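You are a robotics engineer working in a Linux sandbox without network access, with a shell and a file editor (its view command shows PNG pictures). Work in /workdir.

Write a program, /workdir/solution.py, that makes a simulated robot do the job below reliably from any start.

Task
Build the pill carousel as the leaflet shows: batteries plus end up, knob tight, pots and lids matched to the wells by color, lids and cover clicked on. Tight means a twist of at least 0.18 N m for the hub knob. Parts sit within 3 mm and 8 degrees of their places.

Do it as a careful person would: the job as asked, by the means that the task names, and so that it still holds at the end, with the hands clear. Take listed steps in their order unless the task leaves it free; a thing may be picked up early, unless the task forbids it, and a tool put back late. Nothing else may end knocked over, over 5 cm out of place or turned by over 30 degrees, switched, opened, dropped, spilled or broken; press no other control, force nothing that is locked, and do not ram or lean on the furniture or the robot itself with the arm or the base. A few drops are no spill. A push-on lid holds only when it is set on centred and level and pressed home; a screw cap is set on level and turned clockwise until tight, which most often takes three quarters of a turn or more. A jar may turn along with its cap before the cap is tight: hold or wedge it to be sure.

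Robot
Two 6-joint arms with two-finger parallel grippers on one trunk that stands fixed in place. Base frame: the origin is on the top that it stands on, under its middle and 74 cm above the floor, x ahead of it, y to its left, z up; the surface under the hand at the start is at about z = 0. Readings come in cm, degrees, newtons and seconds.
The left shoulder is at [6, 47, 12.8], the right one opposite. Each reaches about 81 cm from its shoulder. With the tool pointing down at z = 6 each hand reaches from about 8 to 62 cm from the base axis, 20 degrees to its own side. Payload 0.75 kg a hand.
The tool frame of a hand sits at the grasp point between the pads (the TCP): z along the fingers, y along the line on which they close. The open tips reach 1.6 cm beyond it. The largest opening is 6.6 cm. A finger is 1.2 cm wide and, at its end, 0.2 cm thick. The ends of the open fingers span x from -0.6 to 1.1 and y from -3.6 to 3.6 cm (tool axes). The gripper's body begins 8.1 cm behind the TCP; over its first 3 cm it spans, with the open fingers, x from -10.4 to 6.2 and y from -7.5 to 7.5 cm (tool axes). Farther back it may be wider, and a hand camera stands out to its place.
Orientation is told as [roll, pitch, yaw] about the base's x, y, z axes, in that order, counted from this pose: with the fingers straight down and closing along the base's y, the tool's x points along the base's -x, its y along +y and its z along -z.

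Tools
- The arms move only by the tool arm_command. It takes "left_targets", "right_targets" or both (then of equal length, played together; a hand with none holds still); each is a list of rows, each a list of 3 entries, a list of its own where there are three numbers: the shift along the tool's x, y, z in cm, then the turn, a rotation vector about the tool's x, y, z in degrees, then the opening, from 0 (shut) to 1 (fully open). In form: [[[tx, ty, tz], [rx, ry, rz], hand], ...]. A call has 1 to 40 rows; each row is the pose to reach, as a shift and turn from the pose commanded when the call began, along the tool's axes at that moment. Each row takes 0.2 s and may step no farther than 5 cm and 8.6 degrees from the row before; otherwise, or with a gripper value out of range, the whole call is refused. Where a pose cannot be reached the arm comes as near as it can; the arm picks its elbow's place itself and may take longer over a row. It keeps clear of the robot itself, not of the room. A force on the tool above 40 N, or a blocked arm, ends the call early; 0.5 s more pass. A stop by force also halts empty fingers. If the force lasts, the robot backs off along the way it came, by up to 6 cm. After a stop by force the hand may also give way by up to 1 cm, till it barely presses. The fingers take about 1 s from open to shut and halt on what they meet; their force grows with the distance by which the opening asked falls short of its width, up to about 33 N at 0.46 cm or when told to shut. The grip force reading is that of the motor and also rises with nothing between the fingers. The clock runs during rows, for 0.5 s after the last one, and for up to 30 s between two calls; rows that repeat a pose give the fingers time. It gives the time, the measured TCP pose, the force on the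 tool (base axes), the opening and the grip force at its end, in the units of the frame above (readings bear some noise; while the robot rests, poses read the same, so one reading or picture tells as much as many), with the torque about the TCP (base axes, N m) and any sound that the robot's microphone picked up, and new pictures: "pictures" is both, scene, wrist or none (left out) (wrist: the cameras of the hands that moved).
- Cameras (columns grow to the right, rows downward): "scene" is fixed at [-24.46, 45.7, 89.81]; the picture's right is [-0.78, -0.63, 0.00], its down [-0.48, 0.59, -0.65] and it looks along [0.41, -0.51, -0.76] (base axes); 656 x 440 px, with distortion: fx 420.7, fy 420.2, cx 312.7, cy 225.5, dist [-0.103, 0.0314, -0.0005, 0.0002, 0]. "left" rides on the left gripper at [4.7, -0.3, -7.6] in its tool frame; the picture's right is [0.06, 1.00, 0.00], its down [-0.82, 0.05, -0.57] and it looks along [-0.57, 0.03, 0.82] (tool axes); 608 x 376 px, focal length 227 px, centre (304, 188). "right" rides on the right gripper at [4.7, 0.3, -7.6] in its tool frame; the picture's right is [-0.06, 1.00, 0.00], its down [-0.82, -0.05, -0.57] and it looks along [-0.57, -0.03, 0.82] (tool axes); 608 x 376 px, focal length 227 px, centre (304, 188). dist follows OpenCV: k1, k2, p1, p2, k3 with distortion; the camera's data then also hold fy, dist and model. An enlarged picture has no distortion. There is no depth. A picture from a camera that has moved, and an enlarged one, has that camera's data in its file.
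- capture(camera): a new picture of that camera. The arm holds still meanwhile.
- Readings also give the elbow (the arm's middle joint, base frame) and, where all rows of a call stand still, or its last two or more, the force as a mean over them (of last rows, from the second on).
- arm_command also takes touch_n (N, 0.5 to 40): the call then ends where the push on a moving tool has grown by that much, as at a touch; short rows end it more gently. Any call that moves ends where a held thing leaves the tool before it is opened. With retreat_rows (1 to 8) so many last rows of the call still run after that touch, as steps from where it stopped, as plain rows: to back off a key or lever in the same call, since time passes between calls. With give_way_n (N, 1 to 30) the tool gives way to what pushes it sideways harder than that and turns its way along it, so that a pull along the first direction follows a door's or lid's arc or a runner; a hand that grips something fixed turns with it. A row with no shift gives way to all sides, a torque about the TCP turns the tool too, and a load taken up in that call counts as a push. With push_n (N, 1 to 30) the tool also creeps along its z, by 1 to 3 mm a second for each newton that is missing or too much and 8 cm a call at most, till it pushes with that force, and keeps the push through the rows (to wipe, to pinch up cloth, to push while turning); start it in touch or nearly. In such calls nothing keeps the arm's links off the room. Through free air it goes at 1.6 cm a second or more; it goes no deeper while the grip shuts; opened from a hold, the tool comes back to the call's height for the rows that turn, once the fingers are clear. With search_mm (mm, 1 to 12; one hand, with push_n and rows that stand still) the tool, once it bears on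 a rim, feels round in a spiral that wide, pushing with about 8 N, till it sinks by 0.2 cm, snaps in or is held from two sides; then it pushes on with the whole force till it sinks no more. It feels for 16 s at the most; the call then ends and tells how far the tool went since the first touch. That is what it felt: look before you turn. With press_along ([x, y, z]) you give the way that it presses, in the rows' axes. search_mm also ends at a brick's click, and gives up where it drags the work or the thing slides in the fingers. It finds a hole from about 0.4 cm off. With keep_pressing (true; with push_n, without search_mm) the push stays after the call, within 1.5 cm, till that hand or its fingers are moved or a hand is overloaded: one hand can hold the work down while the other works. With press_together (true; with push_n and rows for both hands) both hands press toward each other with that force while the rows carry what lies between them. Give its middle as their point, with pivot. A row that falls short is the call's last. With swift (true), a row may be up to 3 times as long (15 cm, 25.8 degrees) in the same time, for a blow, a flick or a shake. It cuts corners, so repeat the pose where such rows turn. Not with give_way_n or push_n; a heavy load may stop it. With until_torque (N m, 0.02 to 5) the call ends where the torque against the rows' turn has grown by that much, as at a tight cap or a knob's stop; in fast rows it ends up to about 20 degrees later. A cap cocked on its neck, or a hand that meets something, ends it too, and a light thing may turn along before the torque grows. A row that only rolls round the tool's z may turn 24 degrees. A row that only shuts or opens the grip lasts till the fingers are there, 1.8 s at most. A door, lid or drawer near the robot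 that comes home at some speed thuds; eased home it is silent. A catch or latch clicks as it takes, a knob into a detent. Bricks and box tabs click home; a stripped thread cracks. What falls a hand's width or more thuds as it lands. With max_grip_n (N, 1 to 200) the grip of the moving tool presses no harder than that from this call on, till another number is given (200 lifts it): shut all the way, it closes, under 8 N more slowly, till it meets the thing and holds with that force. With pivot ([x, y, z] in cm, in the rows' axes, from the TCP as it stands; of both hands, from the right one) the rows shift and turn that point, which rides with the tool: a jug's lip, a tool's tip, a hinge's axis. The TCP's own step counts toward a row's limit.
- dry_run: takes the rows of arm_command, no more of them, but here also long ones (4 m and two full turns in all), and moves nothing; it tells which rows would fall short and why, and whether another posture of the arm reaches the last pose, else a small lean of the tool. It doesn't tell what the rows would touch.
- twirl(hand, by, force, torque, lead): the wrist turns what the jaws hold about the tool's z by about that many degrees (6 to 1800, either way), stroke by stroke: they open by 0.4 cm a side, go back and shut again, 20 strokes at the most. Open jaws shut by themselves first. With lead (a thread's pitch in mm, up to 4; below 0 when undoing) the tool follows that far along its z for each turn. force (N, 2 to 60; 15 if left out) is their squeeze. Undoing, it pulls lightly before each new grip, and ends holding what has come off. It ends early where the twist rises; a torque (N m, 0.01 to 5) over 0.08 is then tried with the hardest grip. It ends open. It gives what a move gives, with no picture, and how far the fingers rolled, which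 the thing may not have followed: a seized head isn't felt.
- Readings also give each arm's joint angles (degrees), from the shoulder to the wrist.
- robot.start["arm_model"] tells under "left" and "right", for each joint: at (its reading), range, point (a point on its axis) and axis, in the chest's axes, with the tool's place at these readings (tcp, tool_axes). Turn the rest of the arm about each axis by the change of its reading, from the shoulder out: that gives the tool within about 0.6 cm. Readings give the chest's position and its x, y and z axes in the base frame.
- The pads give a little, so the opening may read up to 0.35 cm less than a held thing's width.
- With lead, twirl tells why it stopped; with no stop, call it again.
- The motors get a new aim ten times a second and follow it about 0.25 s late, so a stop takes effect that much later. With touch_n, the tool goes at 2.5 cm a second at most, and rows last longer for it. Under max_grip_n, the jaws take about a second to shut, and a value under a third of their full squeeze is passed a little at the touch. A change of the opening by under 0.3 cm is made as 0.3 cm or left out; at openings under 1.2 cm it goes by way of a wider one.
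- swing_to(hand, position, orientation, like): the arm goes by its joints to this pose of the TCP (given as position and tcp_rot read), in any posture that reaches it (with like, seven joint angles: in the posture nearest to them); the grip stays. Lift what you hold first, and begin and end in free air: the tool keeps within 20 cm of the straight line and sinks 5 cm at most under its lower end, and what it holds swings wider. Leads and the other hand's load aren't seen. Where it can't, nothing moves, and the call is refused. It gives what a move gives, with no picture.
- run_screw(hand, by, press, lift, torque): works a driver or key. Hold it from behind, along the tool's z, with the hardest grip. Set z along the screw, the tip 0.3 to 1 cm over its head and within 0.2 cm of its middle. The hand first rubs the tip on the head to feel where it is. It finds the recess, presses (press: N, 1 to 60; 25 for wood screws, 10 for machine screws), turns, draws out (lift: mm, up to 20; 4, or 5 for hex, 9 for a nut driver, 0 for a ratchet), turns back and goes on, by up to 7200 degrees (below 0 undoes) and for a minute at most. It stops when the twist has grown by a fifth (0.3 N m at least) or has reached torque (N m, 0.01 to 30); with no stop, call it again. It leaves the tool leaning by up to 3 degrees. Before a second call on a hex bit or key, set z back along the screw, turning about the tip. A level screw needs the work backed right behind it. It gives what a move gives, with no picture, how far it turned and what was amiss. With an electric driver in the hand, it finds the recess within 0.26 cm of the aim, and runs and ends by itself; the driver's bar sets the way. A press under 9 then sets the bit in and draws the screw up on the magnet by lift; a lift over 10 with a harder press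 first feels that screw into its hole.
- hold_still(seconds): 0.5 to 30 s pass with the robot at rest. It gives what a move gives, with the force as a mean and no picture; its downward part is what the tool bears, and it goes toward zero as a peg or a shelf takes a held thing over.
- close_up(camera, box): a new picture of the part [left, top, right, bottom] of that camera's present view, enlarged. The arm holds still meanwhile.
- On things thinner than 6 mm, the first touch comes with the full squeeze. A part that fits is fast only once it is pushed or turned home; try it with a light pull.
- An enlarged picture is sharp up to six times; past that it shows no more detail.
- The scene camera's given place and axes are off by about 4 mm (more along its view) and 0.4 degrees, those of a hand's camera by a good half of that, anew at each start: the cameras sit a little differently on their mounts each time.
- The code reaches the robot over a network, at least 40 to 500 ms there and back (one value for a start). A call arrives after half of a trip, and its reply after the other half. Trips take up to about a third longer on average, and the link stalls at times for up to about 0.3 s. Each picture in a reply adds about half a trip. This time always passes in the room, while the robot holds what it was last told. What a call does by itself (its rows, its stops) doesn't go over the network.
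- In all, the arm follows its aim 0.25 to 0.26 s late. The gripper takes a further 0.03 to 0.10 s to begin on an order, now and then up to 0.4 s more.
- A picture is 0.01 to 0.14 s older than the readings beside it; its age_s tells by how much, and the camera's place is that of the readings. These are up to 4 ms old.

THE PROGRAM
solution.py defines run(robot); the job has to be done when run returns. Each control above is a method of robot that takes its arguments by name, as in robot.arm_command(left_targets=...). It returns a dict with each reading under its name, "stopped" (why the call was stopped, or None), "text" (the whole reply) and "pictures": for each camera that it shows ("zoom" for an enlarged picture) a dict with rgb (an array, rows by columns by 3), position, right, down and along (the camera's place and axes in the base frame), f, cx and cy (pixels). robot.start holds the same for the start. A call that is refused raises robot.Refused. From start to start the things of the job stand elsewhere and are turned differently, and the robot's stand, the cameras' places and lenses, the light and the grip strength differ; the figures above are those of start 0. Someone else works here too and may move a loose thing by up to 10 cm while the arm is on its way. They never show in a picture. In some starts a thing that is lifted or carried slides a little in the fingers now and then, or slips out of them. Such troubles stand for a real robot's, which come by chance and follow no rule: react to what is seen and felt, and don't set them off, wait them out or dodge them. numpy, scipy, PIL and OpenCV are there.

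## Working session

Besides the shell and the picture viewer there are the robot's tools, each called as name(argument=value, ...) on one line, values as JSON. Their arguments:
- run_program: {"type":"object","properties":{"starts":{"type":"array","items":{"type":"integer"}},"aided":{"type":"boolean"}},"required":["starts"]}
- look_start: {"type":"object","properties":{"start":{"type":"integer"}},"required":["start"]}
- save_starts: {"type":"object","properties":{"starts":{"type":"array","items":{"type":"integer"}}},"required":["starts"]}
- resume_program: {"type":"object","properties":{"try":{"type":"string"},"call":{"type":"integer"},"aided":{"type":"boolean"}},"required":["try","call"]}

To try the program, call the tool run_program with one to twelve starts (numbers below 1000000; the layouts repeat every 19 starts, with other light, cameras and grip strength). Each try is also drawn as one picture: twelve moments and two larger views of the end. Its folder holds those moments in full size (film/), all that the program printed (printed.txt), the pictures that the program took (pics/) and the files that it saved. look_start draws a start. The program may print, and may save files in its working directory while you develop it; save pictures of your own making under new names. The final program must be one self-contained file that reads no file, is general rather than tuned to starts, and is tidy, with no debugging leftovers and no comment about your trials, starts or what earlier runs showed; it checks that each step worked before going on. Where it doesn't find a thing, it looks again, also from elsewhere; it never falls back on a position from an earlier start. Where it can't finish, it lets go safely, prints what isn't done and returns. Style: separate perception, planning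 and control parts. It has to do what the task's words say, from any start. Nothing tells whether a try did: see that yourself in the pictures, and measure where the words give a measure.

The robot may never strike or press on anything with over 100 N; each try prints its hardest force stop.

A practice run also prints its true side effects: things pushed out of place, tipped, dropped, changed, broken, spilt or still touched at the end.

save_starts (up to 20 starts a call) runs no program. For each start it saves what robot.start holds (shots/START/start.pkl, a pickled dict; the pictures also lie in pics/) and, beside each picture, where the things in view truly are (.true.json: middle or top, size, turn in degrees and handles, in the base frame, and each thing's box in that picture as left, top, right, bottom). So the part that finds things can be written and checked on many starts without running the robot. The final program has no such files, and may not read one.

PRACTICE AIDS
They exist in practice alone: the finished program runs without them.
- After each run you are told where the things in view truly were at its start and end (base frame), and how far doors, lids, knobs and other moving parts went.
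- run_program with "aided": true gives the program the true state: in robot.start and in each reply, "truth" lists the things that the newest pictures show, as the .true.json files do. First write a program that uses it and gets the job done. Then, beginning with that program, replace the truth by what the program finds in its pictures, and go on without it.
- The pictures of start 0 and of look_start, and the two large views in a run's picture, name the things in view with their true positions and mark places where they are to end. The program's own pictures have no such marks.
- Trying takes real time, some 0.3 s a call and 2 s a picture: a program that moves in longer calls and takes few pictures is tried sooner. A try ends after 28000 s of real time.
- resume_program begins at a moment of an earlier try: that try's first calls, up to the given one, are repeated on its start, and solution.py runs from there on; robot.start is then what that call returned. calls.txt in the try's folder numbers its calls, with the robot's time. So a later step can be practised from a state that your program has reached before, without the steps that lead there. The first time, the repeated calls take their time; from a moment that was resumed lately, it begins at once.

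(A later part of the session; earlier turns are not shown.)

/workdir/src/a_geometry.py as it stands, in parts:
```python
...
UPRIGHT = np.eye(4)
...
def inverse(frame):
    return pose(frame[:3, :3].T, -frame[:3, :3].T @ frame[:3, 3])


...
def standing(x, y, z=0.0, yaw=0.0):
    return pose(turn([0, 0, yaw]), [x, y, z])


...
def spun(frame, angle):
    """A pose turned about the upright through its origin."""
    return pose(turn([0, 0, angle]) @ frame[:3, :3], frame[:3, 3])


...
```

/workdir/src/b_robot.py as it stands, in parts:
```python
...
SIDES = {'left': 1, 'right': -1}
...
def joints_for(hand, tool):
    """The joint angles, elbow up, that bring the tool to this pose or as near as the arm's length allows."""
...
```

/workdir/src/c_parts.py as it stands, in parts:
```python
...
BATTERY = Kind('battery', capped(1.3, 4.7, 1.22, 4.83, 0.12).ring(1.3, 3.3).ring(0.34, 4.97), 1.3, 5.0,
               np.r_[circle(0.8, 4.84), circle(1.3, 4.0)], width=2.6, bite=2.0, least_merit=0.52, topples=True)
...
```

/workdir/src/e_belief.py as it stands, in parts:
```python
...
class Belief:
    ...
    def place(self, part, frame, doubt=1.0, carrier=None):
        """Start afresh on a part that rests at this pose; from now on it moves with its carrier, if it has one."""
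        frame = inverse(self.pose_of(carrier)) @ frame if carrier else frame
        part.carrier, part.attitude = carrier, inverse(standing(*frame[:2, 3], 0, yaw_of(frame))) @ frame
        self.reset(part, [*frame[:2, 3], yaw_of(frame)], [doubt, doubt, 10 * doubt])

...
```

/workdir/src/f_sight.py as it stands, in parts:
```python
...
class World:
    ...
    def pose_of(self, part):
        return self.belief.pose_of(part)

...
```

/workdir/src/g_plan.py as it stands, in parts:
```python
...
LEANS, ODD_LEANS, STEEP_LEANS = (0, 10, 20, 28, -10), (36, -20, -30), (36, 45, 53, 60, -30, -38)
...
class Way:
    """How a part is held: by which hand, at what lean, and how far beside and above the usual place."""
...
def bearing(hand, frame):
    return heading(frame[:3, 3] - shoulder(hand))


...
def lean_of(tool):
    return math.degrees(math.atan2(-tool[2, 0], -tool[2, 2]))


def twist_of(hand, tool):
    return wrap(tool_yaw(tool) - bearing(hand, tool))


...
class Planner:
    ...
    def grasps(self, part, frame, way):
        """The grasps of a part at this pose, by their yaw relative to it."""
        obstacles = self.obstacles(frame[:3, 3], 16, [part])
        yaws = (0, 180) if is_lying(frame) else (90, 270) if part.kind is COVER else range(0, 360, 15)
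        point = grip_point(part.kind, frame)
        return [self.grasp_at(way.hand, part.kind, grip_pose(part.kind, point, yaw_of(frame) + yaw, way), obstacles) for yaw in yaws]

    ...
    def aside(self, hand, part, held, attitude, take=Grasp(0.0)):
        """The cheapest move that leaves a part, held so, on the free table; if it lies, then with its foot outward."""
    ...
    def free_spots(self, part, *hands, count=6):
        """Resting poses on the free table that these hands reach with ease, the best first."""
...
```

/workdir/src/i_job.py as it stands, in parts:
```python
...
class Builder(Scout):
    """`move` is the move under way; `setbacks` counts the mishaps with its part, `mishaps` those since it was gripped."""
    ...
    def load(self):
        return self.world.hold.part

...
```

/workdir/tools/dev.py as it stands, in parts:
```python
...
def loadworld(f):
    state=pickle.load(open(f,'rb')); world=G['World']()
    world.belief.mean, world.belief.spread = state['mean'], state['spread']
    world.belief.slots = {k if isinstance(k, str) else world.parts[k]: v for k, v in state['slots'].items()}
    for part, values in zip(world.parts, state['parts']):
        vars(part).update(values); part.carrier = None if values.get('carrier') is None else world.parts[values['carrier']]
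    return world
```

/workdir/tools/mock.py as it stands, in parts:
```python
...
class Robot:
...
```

```bash
cd /workdir/tools && grep -n "MOVE\|MISHAP\|found\|TOPPLE\|topple" ../runs/033_start27/notes.txt | cut -c1-200 | head -60; cat mock.py; cat ../exp/topple.py; cat mc.py; sed -n 1,128p ../src/c_parts.py
```

```text
26:[44 p20 61s] found leaflet [ 53.33 -12.27   0.28] sup 0.92 [342.86   0.08   0.33]
32:[44 p20 141s] found base [ 35.53 -10.74 -88.11] sup 0.62 [223.64   0.13   0.33]
43:[44 p20 149s] found wheel [ 39.63  14.66 -62.18] sup 0.76 [26.09  0.06  0.76]
87:[59 p26 195s] found pink pot [ 30.91 -33.04   0.  ] sup 0.94 [339.     0.71   0.11]
88:[59 p26 195s] found yellow pot [ 29.49 -52.66   0.01] sup 0.93 [43.37  0.94  0.21]
89:[59 p26 195s] found purple pot [ 22.71 -36.23   0.01] sup 0.93 [270.49   0.71   0.17]
90:[59 p26 195s] found green pot [ 12.36 -34.19   0.02] sup 0.91 [113.33   0.58   0.12]
91:[59 p26 195s] found blue pot [ 23.18 -45.26  -0.01] sup 0.91 [227.37   0.84   0.18]
92:[59 p26 195s] found orange pot [ 18.37 -54.85   0.01] sup 0.90 [21.74  0.87  0.31]
93:[59 p26 195s] found red pot [  9.35 -21.56  -0.01] sup 0.89 [0.   0.81 0.27]
111:[59 p26 198s] found pink lid [ 34.14 -40.35   0.03] sup 0.81 [333.19   0.25   0.75]
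112:[59 p26 198s] found blue lid [ 48.05 -34.4    0.02] sup 0.81 [223.5    0.47   0.67]
113:[59 p26 198s] found yellow lid [ 38.05 -32.95  -0.03] sup 0.79 [48.34  0.66  0.74]
114:[59 p26 198s] found orange lid [ 47.41 -41.7   -0.01] sup 0.77 [21.59  0.64  0.58]
115:[59 p26 198s] found purple lid [ 56.18 -44.74   0.01] sup 0.77 [262.81   0.4    0.59]
116:[59 p26 198s] found green lid [ 38.28 -50.31   0.  ] sup 0.74 [132.99   0.44   0.43]
117:[59 p26 198s] found red lid [ 47.52 -58.69   0.01] sup 0.73 [0.57 0.68 0.61]
122:[59 p26 219s] found cover [52.   32.17 81.27] sup 0.82 [20.    0.03  1.  ]
124:[59 p26 219s] found knob [20.67 13.26 -0.  ] sup 0.79 [230.     0.11   0.21]
130:[59 p26 225s] found battery [31.64 37.91  0.03] sup 0.82 [0.   0.07 0.49]
131:[59 p26 225s] found battery [14.08 30.87  0.05] sup 0.63 [270.     0.03   0.46]
136:[59 p26 227s] found bushing [23.49  5.24  0.  ] sup 0.71 [32.88  0.8   0.36]
139:[59 p26 228s] MOVE battery left cost 3.09 lean -0.00 twist 4.53 2.35 play 0.90 0.90 stop [16.5 -3. ]
151:[71 p28 265s] MOVE battery right cost 0.04 lean -0.00 twist -2.10 4.26 play 0.90 0.90 stop None
179:[90 p32 299s] MOVE battery left cost 3.10 lean -0.00 twist 3.39 2.35 play 0.90 0.90 stop [16.5 -3. ]
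191:[103 p33 317s] MISHAP injected drop 
199:[110 p34 326s] found battery [ 15.04  29.24 116.27] sup 0.55 [23.48  0.26  0.35]
200:[110 p34 326s] MOVE battery left cost 3.01 lean -38.00 twist -0.77 -0.00 play 0.90 0.90 stop [17.66 24.79]
212:[122 p36 344s] MOVE battery left cost 3.00 lean -38.00 twist 0.10 0.00 play 0.90 0.90 stop [19.16 21.78]
224:[135 p38 358s] MOVE battery left cost 3.00 lean -30.00 twist 0.18 -0.00 play 0.90 0.90 stop [20.71 20.31]
236:[148 p40 374s] MOVE battery left cost 3.00 lean -30.00 twist -0.10 0.00 play 0.90 0.90 stop [22.25 18.83]
248:[160 p42 390s] MOVE battery left cost 3.00 lean -38.00 twist -0.06 0.00 play 0.90 0.90 stop [25.37 17.41]
260:[173 p44 405s] MOVE battery left cost 3.00 lean -30.00 twist 0.10 -0.00 play 0.90 0.90 stop [26.95 17.46]
272:[186 p46 423s] MOVE battery left cost 3.00 lean -38.00 twist -0.24 0.00 play 0.90 0.90 stop [26.95 17.46]
284:[198 p48 440s] MOVE battery left cost 3.00 lean -38.00 twist 0.09 -0.00 play 0.90 0.90 stop [26.95 17.46]
296:[211 p50 457s] MOVE battery left cost 3.00 lean -38.00 twist 0.05 0.00 play 0.90 0.90 stop [26.95 17.46]
308:[224 p52 472s] MOVE battery left cost 3.00 lean -38.00 twist 0.22 0.00 play 0.90 0.90 stop [26.95 17.46]
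320:[236 p54 485s] MOVE battery left cost 3.00 lean -38.00 twist 0.14 -0.00 play 0.90 0.90 stop [26.95 17.46]
332:[249 p56 499s] MOVE battery left cost 3.00 lean -38.00 twist -0.00 -0.00 play 0.90 0.90 stop [26.95 17.46]
344:[262 p58 515s] MOVE battery left cost 3.00 lean -38.00 twist -0.09 -0.00 play 0.90 0.90 stop [26.95 17.46]
356:[274 p60 532s] MOVE battery left cost 3.00 lean -38.00 twist -0.04 0.00 play 0.90 0.90 stop [26.95 17.46]
368:[287 p62 547s] MOVE battery left cost 3.00 lean -38.00 twist 0.15 0.00 play 0.90 0.90 stop [26.95 17.46]
380:[300 p64 563s] MOVE battery left cost 3.00 lean -38.00 twist 0.03 -0.00 play 0.90 0.90 stop [26.95 17.46]
392:[312 p66 576s] MOVE battery left cost 3.00 lean -38.00 twist 0.15 -0.00 play 0.90 0.90 stop [26.95 17.46]
404:[325 p68 592s] MOVE battery left cost 3.00 lean -38.00 twist 0.01 -0.00 play 0.90 0.90 stop [26.95 17.46]
416:[338 p70 607s] MOVE battery left cost 3.00 lean -38.00 twist -0.07 -0.00 play 0.90 0.90 stop [26.95 17.46]
428:[350 p72 623s] MOVE battery left cost 3.00 lean -38.00 twist 0.05 -0.00 play 0.90 0.90 stop [26.95 17.46]
440:[363 p74 639s] MOVE battery left cost 3.00 lean -38.00 twist -0.02 0.00 play 0.90 0.90 stop [26.95 17.46]
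452:[376 p76 654s] MOVE battery left cost 3.00 lean -38.00 twist 0.01 -0.00 play 0.90 0.90 stop [26.95 17.46]
"""kinematic dry run of the job from a checkpoint: mock.py RUN [CALL]"""
from dev import *
import traceback
use(globals())
class Robot:
    class Refused(Exception): pass
    def __init__(s):
        s.start=pickle.load(open('/workdir/shots/0/start.pkl','rb')); s.r={k:v for k,v in s.start.items() if k!='pictures'}; s.r['text']=''; s.r['stopped']=None
        s.aim={h:pose(Rotation.from_euler('xyz',s.r[h+'_tcp_rot'],degrees=True).as_matrix()@TOOL_DOWN,s.r[h+'_position']) for h in SIDES}; s.calls=0; s.time=0; s.strokes=0
    def out(s,h,**k):
        q=joints_for(h,s.aim[h]); T=tool_at(h,q+0.46*gravity_load(h,q))
        s.r=dict(s.r,text='',stopped=None); s.r[h+'_position']=T[:3,3].tolist(); s.r[h+'_tcp_rot']=Rotation.from_matrix(T[:3,:3]@TOOL_DOWN).as_euler('xyz',degrees=True).tolist(); s.r[h+'_ft_torque']=[0,0,.5]; s.r.update(k); s.calls+=1
        return s.r
    def swing_to(s,hand,position,orientation,like):
        s.aim[hand]=pose(Rotation.from_euler('xyz',orientation,degrees=True).as_matrix()@TOOL_DOWN,position); return s.out(hand)
    def dry_run(s,**k): return {'text':''}
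    def arm_command(s,**k):
        h='left' if 'left_targets' in k else 'right'; rows=k[h+'_targets']; assert 0<len(rows)<=40; last=np.eye(4)
        for t,r,g in rows:
            T=pose(turn(r),t); roll=abs(r[0])+abs(r[1])+np.abs(t).sum()<1e-6
            assert np.linalg.norm(T[:3,3]-last[:3,3])<=5 and angle_apart(T,last)<=(24 if roll else 8.6) and 0<=g<=1; last=T
        s.aim[h]=s.aim[h]@last; s.time+=.2*len(rows)+.5; extra={h+'_finger_gap':g*6.6 if g else (job.world.hold.part.kind.width-.12 if job.world.hold else 0)}
        if 'until_torque' in k:
            s.strokes+=1
            if s.strokes==7: extra['stopped']='torque'
        return s.out(h,**extra)
def main(ck,verbose=False,tweak=None):
    global job
    G['checkpoint']=lambda *a:None; G['_traceback']=traceback
    G['note']=lambda *w:print(*[f'{x:.1f}' if isinstance(x,float) else x for x in w]) if any(k in str(w[0]) for k in (('MOVE',) if verbose else ())+('MISHAP','tight','Trace','SEARCH','INSPECT')) else None
    robot=Robot(); job=Builder(robot); w=loadworld(ck) if isinstance(ck,str) else ck
    for h in SIDES: w.belief.mean[w.belief.slots[h]]=0
    job.world=job.eyes.world=job.planner.world=w; job.eyes.belief=w.belief
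    for a in job.arms.values(): a.belief=w.belief
    if tweak: tweak(w)
    e=job.eyes; e.take=lambda *a,**k:None; e.correct=lambda v:v; e.observe=lambda *a,**k:True; e.missing=lambda *a:[]; e.measure_hold=lambda *a:True
    e.measure_seated=lambda v,p:w.pose_of(p); job.fits_fingers=lambda kind:job.arm.opening==0
    press=Arm.press
    def fake(arm,point,force):
        if force>=17: job.link.sounds+='snap'
    Arm.press=fake; Arm.band=lambda s,j:np.zeros(6)
    moves=[]; adv=job.pick
    def pick(part):
        b=job.planner.berth(job.move.hand,job.move.take.tool,hand_points(min(part.kind.width+2*job.move.take.play,6.6))[0])
        if b<1.2: print('  berth',part,round(b,2),'cost',round(job.move.cost,1),'lean',round(lean_of(job.move.take.tool)))
        moves.append((str(part),job.move.hand[0],round(job.move.cost,1),round(math.degrees(math.asin(job.move.leave.tool[2,0]))*-1),job.move.stop is not None)); adv(part)
    job.pick=pick
    insp=job.inspect; state=[0]
    def inspect():
        state[0]+=1; w.belief.mean[w.belief.slots[w.wheel][2]]=5 if state[0]==1 else 0
        return insp()
    job.inspect=inspect
    t=time.process_time()
    try: job.build()
    except Exception: traceback.print_exc()
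    job.withdraw()
    print('calls',robot.calls,'time',round(robot.time),'cpu',round(time.process_time()-t),'moves',len(moves),'leans',[(m[0],m[3]) for m in moves if m[3]>12 or m[3]<0],'max cost',max([m[2] for m in moves]+[0]),'left',[str(p) for p,_ in job.steps() if p.state!='fitted'])
if __name__=='__main__':
    run=sys.argv[1]; cks=sorted(glob.glob(f'/workdir/runs/{run}/ck_*.pkl'),key=lambda f:int(f.split('_')[-1][:-4]))
    main(cks[min(1,len(cks)-1)],len(sys.argv)>2)
_plain_pick = Builder.pick
_done = set()


def _pick(self, part):
    _plain_pick(self, part)
    if part not in _done and (part.kind is BUSHING or part.colour in ('green', 'red') and part.kind is POT or part is self.world.batteries[1]):
        _done.add(part)
        arm = self.arm
        arm.slide(shifted(arm.tool, 2.5 * UP))
        tool = arm.tool
        arm.slide(within_reach(arm.hand, pose(pointing(tool_yaw(tool), lean_of(tool) + (40 if lean_of(tool) < 15 else 25)), tool[:3, 3])))
        note('INJECT', part, self.load_pose[:3, 3], tilt_of(self.load_pose))
        arm.set_fingers(min(part.kind.width + 2, WIDEST))
        arm.slide(within_reach(arm.hand, shifted(arm.tool, 3 * UP)))
        arm.set_fingers(0)
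        raise Mishap('injected drop')


Builder.pick = _pick
"""mc.py SEED RUN...: can the planner still take a part that has been moved?"""
import os; os.environ['OMP_NUM_THREADS']='1'
from mock import *
import re
rng=np.random.default_rng(int(sys.argv[1])); n=bad=0
for run in sys.argv[2:]:
    cks=[(int(m.group(1)),m.group(2)) for m in re.finditer(r'CHECKPOINT (\d+) (.*)',open(f'/workdir/runs/{run}/notes.txt').read())]
    for call,name in cks:
        if name in('knob down','all in') or (' ' in name and rng.random()>.35): continue
        for rep in range(2):
            w=loadworld(f'/workdir/runs/{run}/ck_{call}.pkl'); job=Builder(Robot()); job.world=job.planner.world=w
            part,seat=next((p,s) for p,s in job.steps() if p.state!='fitted')
            if part.state!='loose': break
            f0=w.pose_of(part)
            for _ in range(200):
                f=shifted(f0,rng.uniform(5,10)*spin(2,rng.uniform(0,360))[:,0])
                pts=carry(f,outline(part.kind)); room=w.room_at(pts,[part]).min()
                if room>0.8 and f[0,3]>3 and min(distance(f,pose(None,shoulder(h))) for h in SIDES)<56 and w.room_at(f[None,:3,3],[part])[0]>1: break
            else: continue
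            w.belief.place(part,f); mv=job.planner.move(part,w.seat_pose(seat)); n+=1
            if mv.cost==math.inf:
                bad+=1; print(run,call,part,'NO PLAN at',f[:2,3],round(yaw_of(f)),'room',round(room,1),'shoulder',[round(distance(f,pose(None,shoulder(h)))) for h in SIDES],'leaflet',round(LEAFLET.shape.distances(carry(inverse(w.pose_of(w.leaflet)),f[None,:3,3]))[0],1),flush=True)
print(n,bad)


# ======================================================================================
# The parts. Each has its origin in the middle of its underside; the base has it under the pin.
# ======================================================================================

COLOURS = ('red', 'orange', 'yellow', 'green', 'blue', 'purple', 'pink')
WELLS = {colour: 6.4 * spin(2, -90 - k * 360 / 7)[:2, 0] for k, colour in enumerate(COLOURS)}
CELL_HOLES = ((13.72, -1.9), (13.72, 1.9))
DECK, HOLDER_TOP, PIN_TOP, WELL_FLOOR, WELL_RIM = 2.2, 4.39, 7.0, 0.35, 1.6


def circle(radius, z, at=(0, 0), count=24):
    a = np.linspace(0, 2 * np.pi, count, endpoint=False)
    return np.c_[at[0] + radius * np.cos(a), at[1] + radius * np.sin(a), np.full(count, z)]


def base_shape():
    shape = Shape().solid_tube(0, 10.29, 0, DECK).ring(10.3, 1.79).ring(10.3, DECK).ring(10.3, 0)
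    shape.solid_box([8, -5, 0], [16.7, 5, DECK]).solid_box([-4.4, -13.5, 0], [4.4, -8, DECK])
    shape.box([11.73, -4, DECK], [15.72, 4, HOLDER_TOP])
    shape.solid_tube(0, 0.39, DECK, PIN_TOP).wall(0.39, DECK, 6.0).ring(0.39, DECK)
    for hole in CELL_HOLES:
        shape.ring(1.367, HOLDER_TOP, hole)
    for y in (-12.9, -10.92):
        shape.line([-3.6, y, DECK], [0.2, y, DECK])
    for x in (-3.92, 0.5):
        shape.line([x, -12.6, DECK], [x, -11.2, DECK])
    return shape


def wheel_shape():
    shape = Shape().solid_tube(0.95, 9.8, 0, WELL_FLOOR).ring(9.8, WELL_FLOOR).tube(0.95, 1.58, WELL_FLOOR, 3.6)
    for well in WELLS.values():
        shape.tube(2.03, 2.25, WELL_FLOOR, WELL_RIM, well).ring(2.03, WELL_FLOOR, well)
    return shape


def capped(radius, shoulder_z, top_radius, height, hem=0.0):
    """A drum whose flat top is a little narrower than its wall."""
    shape = Shape().solid_tube(0, radius, 0, shoulder_z).solid_tube(0, top_radius, 0, height)
    return shape.wall(radius, hem, shoulder_z).ring(radius, hem).ring(top_radius, height)


def leaflet_shape():
    """The folded card, with the origin in the middle of its front foot and x pointing behind it."""
    face = [(0, -21, 0), (0, 21, 0), (15, 21, 26), (15, -21, 26)]
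    shape = Shape().solid_hull(face + [(19, -21, 0), (19, 21, 0)])
    for a, b in zip(face, face[1:] + face[:1]):
        shape.line(a, b)
    return shape


@dataclass(eq=False, repr=False)
class Kind:
    name: str
    shape: Shape
    radius: float
    height: float
    skin: np.ndarray
    period: float = 0.0
    width: float = 0.0
    bite: float = 0.0
    tilt_doubt: float = 0.8
    size_doubt: float = 0.008
    least_merit: float = 0.55
    topples: bool = False

    @property
    def lying(self):
        return pose(turn([0, 90, 0]), [-self.height / 2, 0, self.radius])

    @property
    def attitudes(self):
        return (UPRIGHT, self.lying) if self.topples else (UPRIGHT,)


BASE = Kind('base', base_shape(), 10.3, PIN_TOP, circle(7, DECK), period=360, tilt_doubt=0.3, size_doubt=0.003,
            least_merit=0.5)
WHEEL = Kind('wheel', wheel_shape(), 9.8, 3.6, circle(3.2, WELL_FLOOR), period=360 / 7, width=3.16, bite=1.8,
             tilt_doubt=0.3, size_doubt=0.002, least_merit=0.5)
COVER = Kind('cover', Shape().box([-2.355, -4.36, 0], [2.355, 4.36, 4.47]), 5.0, 4.47, circle(1.8, 4.47), period=180,
             width=4.71, bite=2.0)
BATTERY = Kind('battery', capped(1.3, 4.7, 1.22, 4.83, 0.12).ring(1.3, 3.3).ring(0.34, 4.97), 1.3, 5.0,
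               np.r_[circle(0.8, 4.84), circle(1.3, 4.0)], width=2.6, bite=2.0, least_merit=0.52, topples=True)
BUSHING = Kind('bushing', Shape().tube(0.54, 0.9, 0, 3.8), 0.9, 3.8, np.r_[circle(0.72, 3.8), circle(0.9, 2.5)],
               width=1.8, bite=1.8, least_merit=0.5, topples=True)
KNOB = Kind('knob', capped(1.71, 1.32, 1.62, 1.66), 1.72, 1.9, circle(1.2, 1.8), width=3.42, bite=1.5)
POT = Kind('pot', Shape().solid_tube(1.58, 1.87, 0, 3.38).solid_tube(0, 1.8, 0, 0.3).wall(1.87, 0.5, 3.38).ring(1.87, 3.38)
           .ring(1.58, 3.38).ring(1.82, 0), 1.9, 3.38, np.r_[circle(1.73, 3.38), circle(1.87, 2.5), circle(1.58, 2.7)],
           width=3.75, bite=1.6, topples=True)
LID = Kind('lid', capped(2.22, 0.95, 2.09, 1.25).ring(2.22, 0.82), 2.25, 1.25, np.r_[circle(1.85, 1.25), circle(2.22, 0.5)],
           width=4.42, bite=0.95)
LEAFLET = Kind('leaflet', leaflet_shape(), 28.0, 26.0, np.array([[15 * s, y, 26 * s] for s in (0.2, 0.5, 0.8) for y in range(-18, 19, 4)]),
               period=360, least_merit=0.4)


@dataclass(eq=False, repr=False)
class Part:
    """`state` is one of lost, loose, held and fitted; `attitude` is the pose on the carrier apart from x, y and yaw."""
    kind: Kind
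    colour: str = ''
    state: str = 'lost'
    carrier: 'Part' = None
    attitude: np.ndarray = None

    def __str__(self):
        return f'{self.colour} {self.kind.name}'.strip()

    @property
    def stack(self):
        """This part and all those that carry it."""
        return [self, *self.carrier.stack] if self.carrier else [self]


@dataclass
class Seat:
    """Where a part belongs on its carrier.

    The part passes over everything at the height `clear` above it and has to be in line within `tolerance` at `mouth`.
    The `marks` are the parts by which the camera finds the seat.
    """
    carrier: Part
    offset: np.ndarray
    clear: float
    mouth: float
    tolerance: float
    marks: tuple
```

```bash
cd /workdir && cat src/f_sight.py
```

```text
# ======================================================================================
# Perception: finding the parts, telling their colours and keeping track of them.
# ======================================================================================

HUES = {'red': (1, 5), 'orange': (22, 5), 'yellow': (45, 6), 'green': (124, 22), 'blue': (222, 10), 'purple': (272, 15),
        'pink': (335, 9)}


def colour_cost(seen, colour):
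    hue, spread = HUES[colour]
    return 2.0 if seen is None else min(abs(wrap(seen[0] - hue)) / spread, 4.0)


def discord(part, tints):
    """How much more these tints speak for another colour than for the part's."""
    tints = [seen for seen in tints if seen is not None]
    if not part.colour or not tints:
        return 0.0
    costs = {colour: np.mean([colour_cost(seen, colour) for seen in tints]) for colour in COLOURS}
    return costs[part.colour] - min(costs.values())


def looks_like(kind, seen):
    """Whether a tint could be that of this kind of part."""
    if seen is None:
        return False
    hue, saturation, brightness = seen
    if kind in (POT, LID):
        return saturation > 0.15 and min(colour_cost(seen, colour) for colour in COLOURS) < 3
    if kind is BUSHING:
        return 20 < hue < 60 and saturation > 0.52
    if kind in (BASE, KNOB):
        return brightness < 0.6 and saturation * brightness < 0.17
    return saturation < 0.35 and (kind is BATTERY or brightness > 0.25)


def is_home(kind, offset):
    """Whether a part with this pose relative to its seat counts as being in it, or as ready to be clicked on."""
    if kind in (COVER, LID):
        return np.linalg.norm(offset[:2, 3]) < 0.45 and abs(offset[2, 3]) < 1.0 and tilt_of(offset) < 14
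    turned = kind is WHEEL and abs(yaw_of(offset)) > 5
    return np.linalg.norm(offset[:2, 3]) < 0.28 and abs(offset[2, 3]) < 0.3 + 0.8 / kind.radius and tilt_of(offset) < 6 and not turned


@dataclass
class Hold:
    """A part between a hand's fingers, with its pose in the axes of that hand's camera as it was gripped and as last seen."""
    hand: str
    part: Part
    gripped: np.ndarray
    seen: np.ndarray


class World:
    """The parts and what is known of their places."""

    def __init__(self):
        self.belief, self.hold = Belief(), None
        self.leaflet, self.base, self.wheel, self.cover, self.bushing, self.knob = (
            Part(kind) for kind in (LEAFLET, BASE, WHEEL, COVER, BUSHING, KNOB))
        self.batteries = [Part(BATTERY), Part(BATTERY)]
        self.pots, self.lids = ({colour: Part(kind, colour) for colour in COLOURS} for kind in (POT, LID))
        self.parts = [self.leaflet, self.base, self.wheel, *self.pots.values(), *self.lids.values(), self.cover,
                      *self.batteries, self.knob, self.bushing]

    def pose_of(self, part):
        return self.belief.pose_of(part)

    def seat_pose(self, seat):
        return self.pose_of(seat.carrier) @ seat.offset

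    def take_hold(self, hand, part, held):
        self.belief.place(part, self.pose_of(part))
        seen = inverse(self.belief.mount(hand)) @ held
        part.state, self.hold = 'held', Hold(hand, part, seen, seen)

    def held_pose(self):
        """The held part's pose in the tool's axes."""
        return self.belief.mount(self.hold.hand) @ self.hold.seen

    def is_holding(self, hand):
        return self.hold is not None and self.hold.hand == hand

    def lost(self, kind=None):
        return [part for part in self.parts if part.state == 'lost' and kind in (None, part.kind)]

    def solids(self, near, within, but=()):
        """The (shape, pose) pairs of the resting parts around a point."""
        resting = [(part, self.pose_of(part)) for part in self.parts
                   if part not in but and all(member.state in ('loose', 'fitted') for member in part.stack)]
        return [(part.kind.shape, frame) for part, frame in resting
                if np.linalg.norm(frame[:2, 3] - near[:2]) < within + part.kind.radius + 7 * (part.kind is BASE)]

    def room_at(self, points, but=()):
        """How far points just above the table are from the known things."""
        points = np.c_[points[:, :2], np.full(len(points), 0.2)]
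        room = FIXTURES.distances(points)
        for shape, frame in self.solids(points.mean(0), np.ptp(points, axis=0).max() + 12, but):
            room = np.minimum(room, shape.distances(carry(inverse(frame), points)))
        return room


class Eyes:
    """Takes pictures and feeds what they show to the world."""

    def __init__(self, link, world):
        self.link, self.world, self.belief = link, world, world.belief
        self.lenses = {source: View(picture) for source, picture in link.robot.start['pictures'].items()}

    def take(self, source, box=None):
        lens = self.lenses[source]
        box = box or [0, 0, lens.width, lens.height]
        picture = self.link.call('close_up', camera=source, box=[float(value) for value in box])['pictures']['zoom']
        return self.correct(View(picture, source, self.link.readings.get(f'{source}_finger_gap')))

    def correct(self, view):
        """Bring a view's camera, and the fingers and their load before it, up to date with the belief."""
        view.camera = self.belief.camera(view.source, view.read_camera)
        if view.source in SIDES:
            view.blockers = [(fingers_shape(view.gap), self.tool_of(view))]
        if self.world.is_holding(view.source):
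            view.blockers.append((self.world.hold.part.kind.shape, view.camera @ self.world.hold.seen))
        return view

    def tool_of(self, view):
        return view.camera @ inverse(self.belief.mount(view.source))

    def aim_at(self, source, points, tool=None):
        """An enlarged picture that holds these points; a hand's camera needs its tool's pose."""
        lens = self.lenses[source]
        if source in SIDES:
            lens.camera = tool @ self.belief.mount(source)
        size = np.array([lens.width, lens.height], float)
        pixels = np.clip(lens.project(points), 0, size)
        extent = size * np.clip((np.ptp(pixels, axis=0) / size).max(), 0.25, 1)
        corner = np.clip((pixels.min(0) + pixels.max(0) - extent) / 2, 0, size - extent)
        return self.take(source, [*corner, *(corner + extent)])

    def around(self, part, frame):
        return self.world.solids(frame[:3, 3], part.kind.radius + 5, [part])

    def observe(self, view, part, radius, slack=RESTING, yaws=(0,)):
        """Look for a resting part near its believed place and take in what shows; tells whether it is there."""
        frame = self.world.pose_of(part)
        others = self.around(part, frame)
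        fit = match(self.correct(view), part.kind.shape, [spun(frame, yaw) for yaw in yaws], radius, slack, others)
        likely = fit.support > 0.42 and fit.count > 25 and discord(part, [skin_tint(view, part.kind, fit.pose, others)]) < 1.5
        surprise = self.belief.see(view, part, fit) if likely else math.inf
        note('   observe', part, view.source, 'sup', fit.support, fit.count, 'miss', fit.pose[:3, 3] - frame[:3, 3], turn_vector(fit.pose[:3, :3] @ frame[:3, :3].T), 'sur', surprise, 'now', self.belief.state(part), 'tint', skin_tint(view, part.kind, fit.pose, others))  #dev
        return surprise < GATE

    def missing(self, view, parts):
        """Those of the resting parts that ought to show plainly in a view and don't."""
        for part in parts:
            frame = self.world.pose_of(part)
            others = self.around(part, frame)
            if part.kind.radius > 15 * view.pixel_size(frame[:3, 3]) and share_in_sight(view, part.kind.shape, frame, others) > 0.8:
                fit = match(view, part.kind.shape, [frame], 1.0, RESTING, others)
                note('   audit', part, fit.support, fit.count)  #dev
                if fit.support < 0.35:
                    yield part

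    def candidates(self, view, kind, attitude):
        """Fits of this kind of part on the free table, each with its merit."""
        small = min(kind.radius, 2.4)
        for frame, scale in comb(view, kind, attitude, lambda points: self.world.room_at(points) > small - 0.8,
                                 len(self.world.lost(kind)) + 2):
            others = self.world.solids(frame[:3, 3], kind.radius + 5)
            fit = polish(view, kind.shape, frame, scale, (2, 2, 6, 1, 1, 0.6), others)
            fit.tint = skin_tint(view, kind, fit.pose, others)
            merit = fit.support * min(1.0, 0.3 + share_in_sight(view, kind.shape, fit.pose, others)) if fit.count else 0
            if merit > 0.35: note('   cand', kind.name, view.source, 'merit', merit, fit.support, fit.count, fit.pose[:3, 3], yaw_of(fit.pose), fit.tint, looks_like(kind, fit.tint))  #dev
            if merit > kind.least_merit and looks_like(kind, fit.tint):
                yield merit, view, fit, frame

    def find(self, kind, views, attitude=UPRIGHT):
        """Give the lost parts of a kind the places of the best candidates in these views."""
        lost, chosen, sure = self.world.lost(kind), [], 0
        for view in views:
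            if sure < len(lost):
                chosen = sorted(chosen + list(self.candidates(self.correct(view), kind, attitude)), key=lambda found: -found[0])
                chosen = [found for k, found in enumerate(chosen)
                          if all(distance(found[3], other[3]) > 1.6 * max(kind.radius, 2) for other in chosen[:k])]
                sure = sum(found[0] > kind.least_merit + 0.15 for found in chosen)
        costs = np.zeros((len(chosen), len(lost)))
        for row, (merit, _, fit, _) in enumerate(chosen):
            others = self.world.solids(fit.pose[:3, 3], 8)
            tints = [fit.tint, *(skin_tint(self.correct(view), kind, fit.pose, others) for view in views)]
            costs[row] = [discord(part, tints) - 2 * merit for part in lost]
        for row, column in zip(*linear_sum_assignment(np.minimum(costs, 0))):
            if costs[row, column] < 0:
                self.adopt(lost[column], *chosen[row][1:])

    def adopt(self, part, view, fit, frame):
        """Begin to track a part from a fit and the resting pose that goes with it."""
        if part.kind is WHEEL:
            fit.pose = self.match_wells(view, fit.pose)
        if part.kind is BATTERY and is_lying(frame):
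            fit.pose, frame = self.match_ends(view, fit.pose, frame)
        if part.kind.period or is_lying(frame):
            frame = spun(frame, yaw_of(fit.pose) - yaw_of(frame))
        self.belief.place(part, frame, max(2.0, part.kind.radius / 5))
        part.state = 'loose'
        self.belief.see(view, part, fit)
        note('found', part, self.belief.state(part), 'sup', fit.support, fit.tint)  #dev

    def match_wells(self, view, frame):
        """The wheel's pose, turned by whole wells so that their colours agree."""
        rims = [carry(frame, circle(2.14, WELL_RIM, WELLS[colour])) for colour in COLOURS]
        seen = [tint(view, rim[view.shows(rim)]) for rim in rims]
        shift = min(range(7), key=lambda k: sum(min(colour_cost(seen[(i + k) % 7], colour), 4) for i, colour in enumerate(COLOURS)))
        return frame @ standing(0, 0, 0, -shift * 360 / 7)

    @staticmethod
    def match_ends(view, *frames):
        """These poses of a lying battery, turned end for end if its green end shows where the silver one should."""
        ends = [carry(frames[0], [[0, 0, z] for z in np.linspace(low, low + 1, 8)]) for low in (0.5, 3.5)]
        redness = [np.median(view.sample(view.lab, view.project(end + 0.8 * UP))[:, 1]) for end in ends]
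        note('   ends', redness)  #dev
        flip = pose(turn([180, 0, 0]), [0, 0, BATTERY.height]) if redness[0] > redness[1] else UPRIGHT
        return [frame @ flip for frame in frames]

    def calibrate(self, part, views):
        """Learn the errors of the arms and cameras from every view that shows enough of a large part."""
        for view in views:
            frame = self.world.pose_of(part)
            if share_in_sight(self.correct(view), part.kind.shape, frame) > 0.35:
                self.observe(view, part, 3.0, VAGUE, (-4, 0, 4))

    def measure_hold(self, view, margin):
        """Take in how the held part sits between the fingers; tells whether it shows there."""
        hold, tool = self.world.hold, self.tool_of(self.correct(view))
        view.blockers.pop()
        frame, pads = view.camera @ hold.gripped, carry(tool, [0, 0, TIP - 0.5])
        strays = [pose(None, pads - drop * UP) @ pose(turn(swing * tool[:3, 1])) @ shifted(frame, -pads)
                  for swing in (-30, -20, -10, 0, 10, 20, 30) for drop in (0, 0.8)]
        fit, firm = verify(view, hold.part.kind.shape, frame, self.around(hold.part, frame), strays, margin)
        note('   in hand', hold.part, 'sup', fit.support, fit.count, 'firm' if firm else 'SLID', 'pos', (inverse(tool) @ fit.pose)[:3, 3], 'moved', tool[:3, :3].T @ (fit.pose[:3, 3] - frame[:3, 3]), tool[:3, :3].T @ turn_vector(fit.pose[:3, :3] @ frame[:3, :3].T), 'tint', skin_tint(view, hold.part.kind, fit.pose))  #dev
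        if fit.support < 0.36:
            return False
        hold.seen = inverse(view.camera) @ fit.pose
        if not firm or np.linalg.norm(fit.pose[:3, 3] - frame[:3, 3]) > 0.35:
            hold.gripped = hold.seen
        return True

    def measure_seated(self, view, part):
        """The pose of a part that has just been let go, or None if it doesn't show where it was left."""
        frame = self.world.pose_of(part)
        strays = [shifted(frame, lift * UP) for lift in (0, 0.7, 1.4, 2.1)]
        fit, firm = verify(self.correct(view), part.kind.shape, frame, self.around(part, frame), strays)
        note('   seated', part, 'sup', fit.support, fit.count, firm, fit.pose[:3, 3] - frame[:3, 3], tilt_of(fit.pose))  #dev
        if fit.support < 0.42:
            return None
        if firm and self.belief.see(view, part, fit) < GATE:
            return self.world.pose_of(part)
        return fit.pose
```

```bash
cd /workdir/tools && ls ../runs/033_start27/ && grep CHECKPOINT ../runs/033_start27/notes.txt && cat dev.py | head -40 && cat > /tmp/r1.py <<'E'
from mock import *
w=loadworld('/workdir/runs/033_start27/ck_90.pkl'); job=Builder(Robot()); job.world=job.planner.world=w
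P=job.planner
part=w.batteries[1]
spot=standing(26.95,17.46,0,bearing('left',standing(26.95,17.46))+90)
rest=spun(spot,90)@BATTERY.lying
w.belief.place(part,rest)
print(rest)
start=w.pose_of(part)
for hand in SIDES:
  for lean in STEEP_LEANS:
    for take in P.grasps(part,start,Way(hand,lean)):
        if take.cost<math.inf:
            held=inverse(take.tool)@start
            m=P.aside(hand,part,held,UPRIGHT,take)
            T=standing(30,10)@inverse(held)
            print(hand,lean,round(take.cost,2),round(twist_of(hand,take.tool)),'->',round(lean_of(T)),round(m.cost,2), None if m.leave is None or m.leave.tool is None else (round(twist_of(hand,m.leave.tool)), m.stop[:2,3], joints_for(hand,m.leave.tool).round()))
print([s[:2,3] for s in P.free_spots(part,'left',count=12)])
E
PYTHONPATH=. python /tmp/r1.py
```

```text
calls.txt
ck_59.pkl
ck_90.pkl
film
film.png
log.pkl
notes.txt
pics
printed.txt
solution.py
[59 p26 227s] CHECKPOINT 59 battery
[90 p32 298s] CHECKPOINT 90 battery
import sys, json, glob, pickle, os, time
import numpy as np, cv2
from PIL import Image
np.set_printoptions(precision=2,suppress=True,linewidth=170)
def loadpic(path):
    path=path.replace('.png','').replace('.json','')
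    j=json.load(open(path+'.json')); j['rgb']=np.array(Image.open(path+'.png').convert('RGB')); return j
import types
_m=types.ModuleType('src'); sys.modules['src']=_m; G=_m.__dict__
G['note']=lambda *a:None
def use(ns,letters='abcdefghij'):
    for f in sorted(glob.glob('/workdir/src/*.py')):
        if os.path.basename(f)[0] in letters: exec(compile(open(f).read(),f,'exec'),G)
    ns.update({k:v for k,v in G.items() if not k.startswith('__')})
def draw(view,items,sc=2,others=(),r=12):
    im=cv2.resize(view.rgb,None,fx=sc,fy=sc,interpolation=cv2.INTER_CUBIC)
    cols=[(0,255,0),(255,0,255),(0,255,255),(255,255,0),(255,0,0)]
    for k,(shape,frame) in enumerate(items):
        _,px,_=G['visible_edges'](view,shape,frame,others)
        for u,v in px: cv2.circle(im,(int((u*sc-.5)*16),int((v*sc-.5)*16)),r,cols[k%5],-1,cv2.LINE_AA,4)
    return im
def label(im,t,y=14,x=3):
    im=np.ascontiguousarray(im); cv2.putText(im,t,(int(x),int(y)),0,.45,(0,0,0),3); cv2.putText(im,t,(int(x),int(y)),0,.45,(255,255,0),1); return im
def mont(ims,cols,out='/workdir/view/a.png'):
    h=max(i.shape[0] for i in ims); w=max(i.shape[1] for i in ims); rows=-(-len(ims)//cols)
    M=np.zeros((rows*h,cols*w,3),np.uint8)
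    for k,i in enumerate(ims): M[k//cols*h:k//cols*h+i.shape[0],k%cols*w:k%cols*w+i.shape[1]]=i
    Image.fromarray(M).save(out)
def getviews(run):
    """views of a run; v.call is the call number"""
    L=pickle.load(open(run+'/log.pkl','rb')); files=sorted(f for f in glob.glob(run+'/pics/*.png') if not os.path.basename(f).startswith('000')); out=[]; last=L[0][2]
    files=files[len(files)-sum(len(r.get('pictures',())) for _,_,r in L[1:]):]
    for n,(name,k,r) in enumerate(L[1:],1):
        if 'left_position' in r: last=r
        for cam in r.get('pictures',()):
            f=files.pop(0); h=k.get('camera',cam)
            v=G['View'](loadpic(f),h); v.name=f.split('/')[-1][:-4]; v.source=h; v.call=n
            if h!='scene':
                v.gap=last[h+'_finger_gap']; v.blockers=[(G['fingers_shape'](v.gap),v.camera@G['inverse'](G['MOUNTS'][h]))]
            out.append(v)Traceback (most recent call last):
  File "/tmp/r1.py", line 1, in <module>
    from mock import *
  File "/workdir/tools/mock.py", line 2, in <module>
    from dev import *
  File "/workdir/tools/dev.py", line 2, in <module>
    import numpy as np, cv2
ModuleNotFoundError: No module named 'cv2'
```

```bash
cd /workdir/tools && echo "PP=$PYTHONPATH"; PYTHONPATH=.:$PYTHONPATH python /tmp/r1.py
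```

```text
[[-0.   -0.82 -0.58 28.4 ]
 [ 0.   -0.58  0.82 15.42]
 [-1.    0.    0.    1.3 ]
 [ 0.    0.    0.    1.  ]]
left -30 0.0 0 -> -120 inf None
left -38 0.3 0 -> -128 inf None
[array([25.5, 19.5]), array([28.5, 24. ]), array([22.5, 22.5]), array([18., 21.]), array([25.5, 27. ]), array([31.5, 27. ]), array([19.5, 25.5]), array([15., 18.]), array([16.5,  7.5]), array([28.5, 30. ]), array([13.5, 13.5]), array([22.5, 30. ])]
```

```bash
cd /workdir && cp -r src bak/src_11 && python - <<'E'
import pickle,re,glob
import numpy as np
rows=[]
for f in sorted(glob.glob('/workdir/runs/0[23][0-9]_*/log.pkl')):
    if int(f.split('/')[-2][:3])<27: continue
    log=pickle.load(open(f,'rb'))
    J=np.array([e[2][h+'_joint angles'] for e in log if isinstance(e[2],dict) and 'left_joint angles' in e[2] for h in ('left','right')])
    print(f.split('/')[-2], 'min j5',J[:,5].min(),'max|j4|',np.abs(J[:,4]).max(), end=' | ')
E
cat tools/ed.py
```

```text
027_start78 min j5 27.0 max|j4| 9.6 | 027_start80 min j5 37.1 max|j4| 23.8 | 027_start82 min j5 16.5 max|j4| 19.5 | 027_start83 min j5 25.0 max|j4| 36.0 | 027_start84 min j5 27.4 max|j4| 16.1 | 027_start86 min j5 39.0 max|j4| 25.3 | 027_start87 min j5 26.5 max|j4| 19.7 | 027_start88 min j5 28.9 max|j4| 27.4 | 027_start89 min j5 17.0 max|j4| 42.5 | 027_start90 min j5 27.1 max|j4| 23.3 | 027_start92 min j5 45.8 max|j4| 49.3 | 027_start94 min j5 37.7 max|j4| 9.4 | 028_start100 min j5 47.8 max|j4| 2.0 | 028_start101 min j5 28.3 max|j4| 19.1 | 028_start104 min j5 17.0 max|j4| 26.1 | 028_start105 min j5 39.0 max|j4| 25.7 | 028_start106 min j5 25.7 max|j4| 19.9 | 028_start107 min j5 29.1 max|j4| 27.4 | 028_start110 min j5 43.7 max|j4| 24.5 | 028_start111 min j5 45.7 max|j4| 49.7 | 028_start112 min j5 16.3 max|j4| 27.8 | 028_start95 min j5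 32.1 max|j4| 32.0 | 028_start96 min j5 12.4 max|j4| 19.4 | 028_start98 min j5 13.8 max|j4| 37.5 | 029_start19 min j5 32.6 max|j4| 31.9 | 029_start21 min j5 27.0 max|j4| 17.2 | 029_start23 min j5 32.7 max|j4| 20.9 | 029_start26 min j5 25.3 max|j4| 41.6 | 029_start28 min j5 27.7 max|j4| 26.2 | 029_start31 min j5 28.5 max|j4| 27.6 | 030_start21 min j5 69.7 max|j4| 2.3 | 031_start21 min j5 68.0 max|j4| 2.2 | 032_start100 min j5 47.3 max|j4| 1.9 | 032_start110 min j5 41.6 max|j4| 24.6 | 032_start113 min j5 37.4 max|j4| 15.3 | 032_start121 min j5 25.4 max|j4| 42.3 | 032_start140 min j5 25.0 max|j4| 42.4 | 032_start26 min j5 25.4 max|j4| 42.0 | 033_start19 min j5 -76.3 max|j4| 175.6 | 033_start22 min j5 8.6 max|j4| 79.6 | 033_start27 min j5 32.7 max|j4| 15.9 | 033_start30 min j5 2.6 max|j4| 158.3 | def sub(f,a,b):
    f='/workdir/src/'+f; s=open(f).read(); assert s.count(a)==1,(f,s.count(a),a); open(f,'w').write(s.replace(a,b))
def span(f,a,b,new):
    """replace from a up to (not including) b"""
    f='/workdir/src/'+f; s=open(f).read(); assert s.count(a)==1,(f,s.count(a),a); i=s.index(a); j=s.index(b,i+len(a)) if b else len(s); open(f,'w').write(s[:i]+new+s[j:])
```

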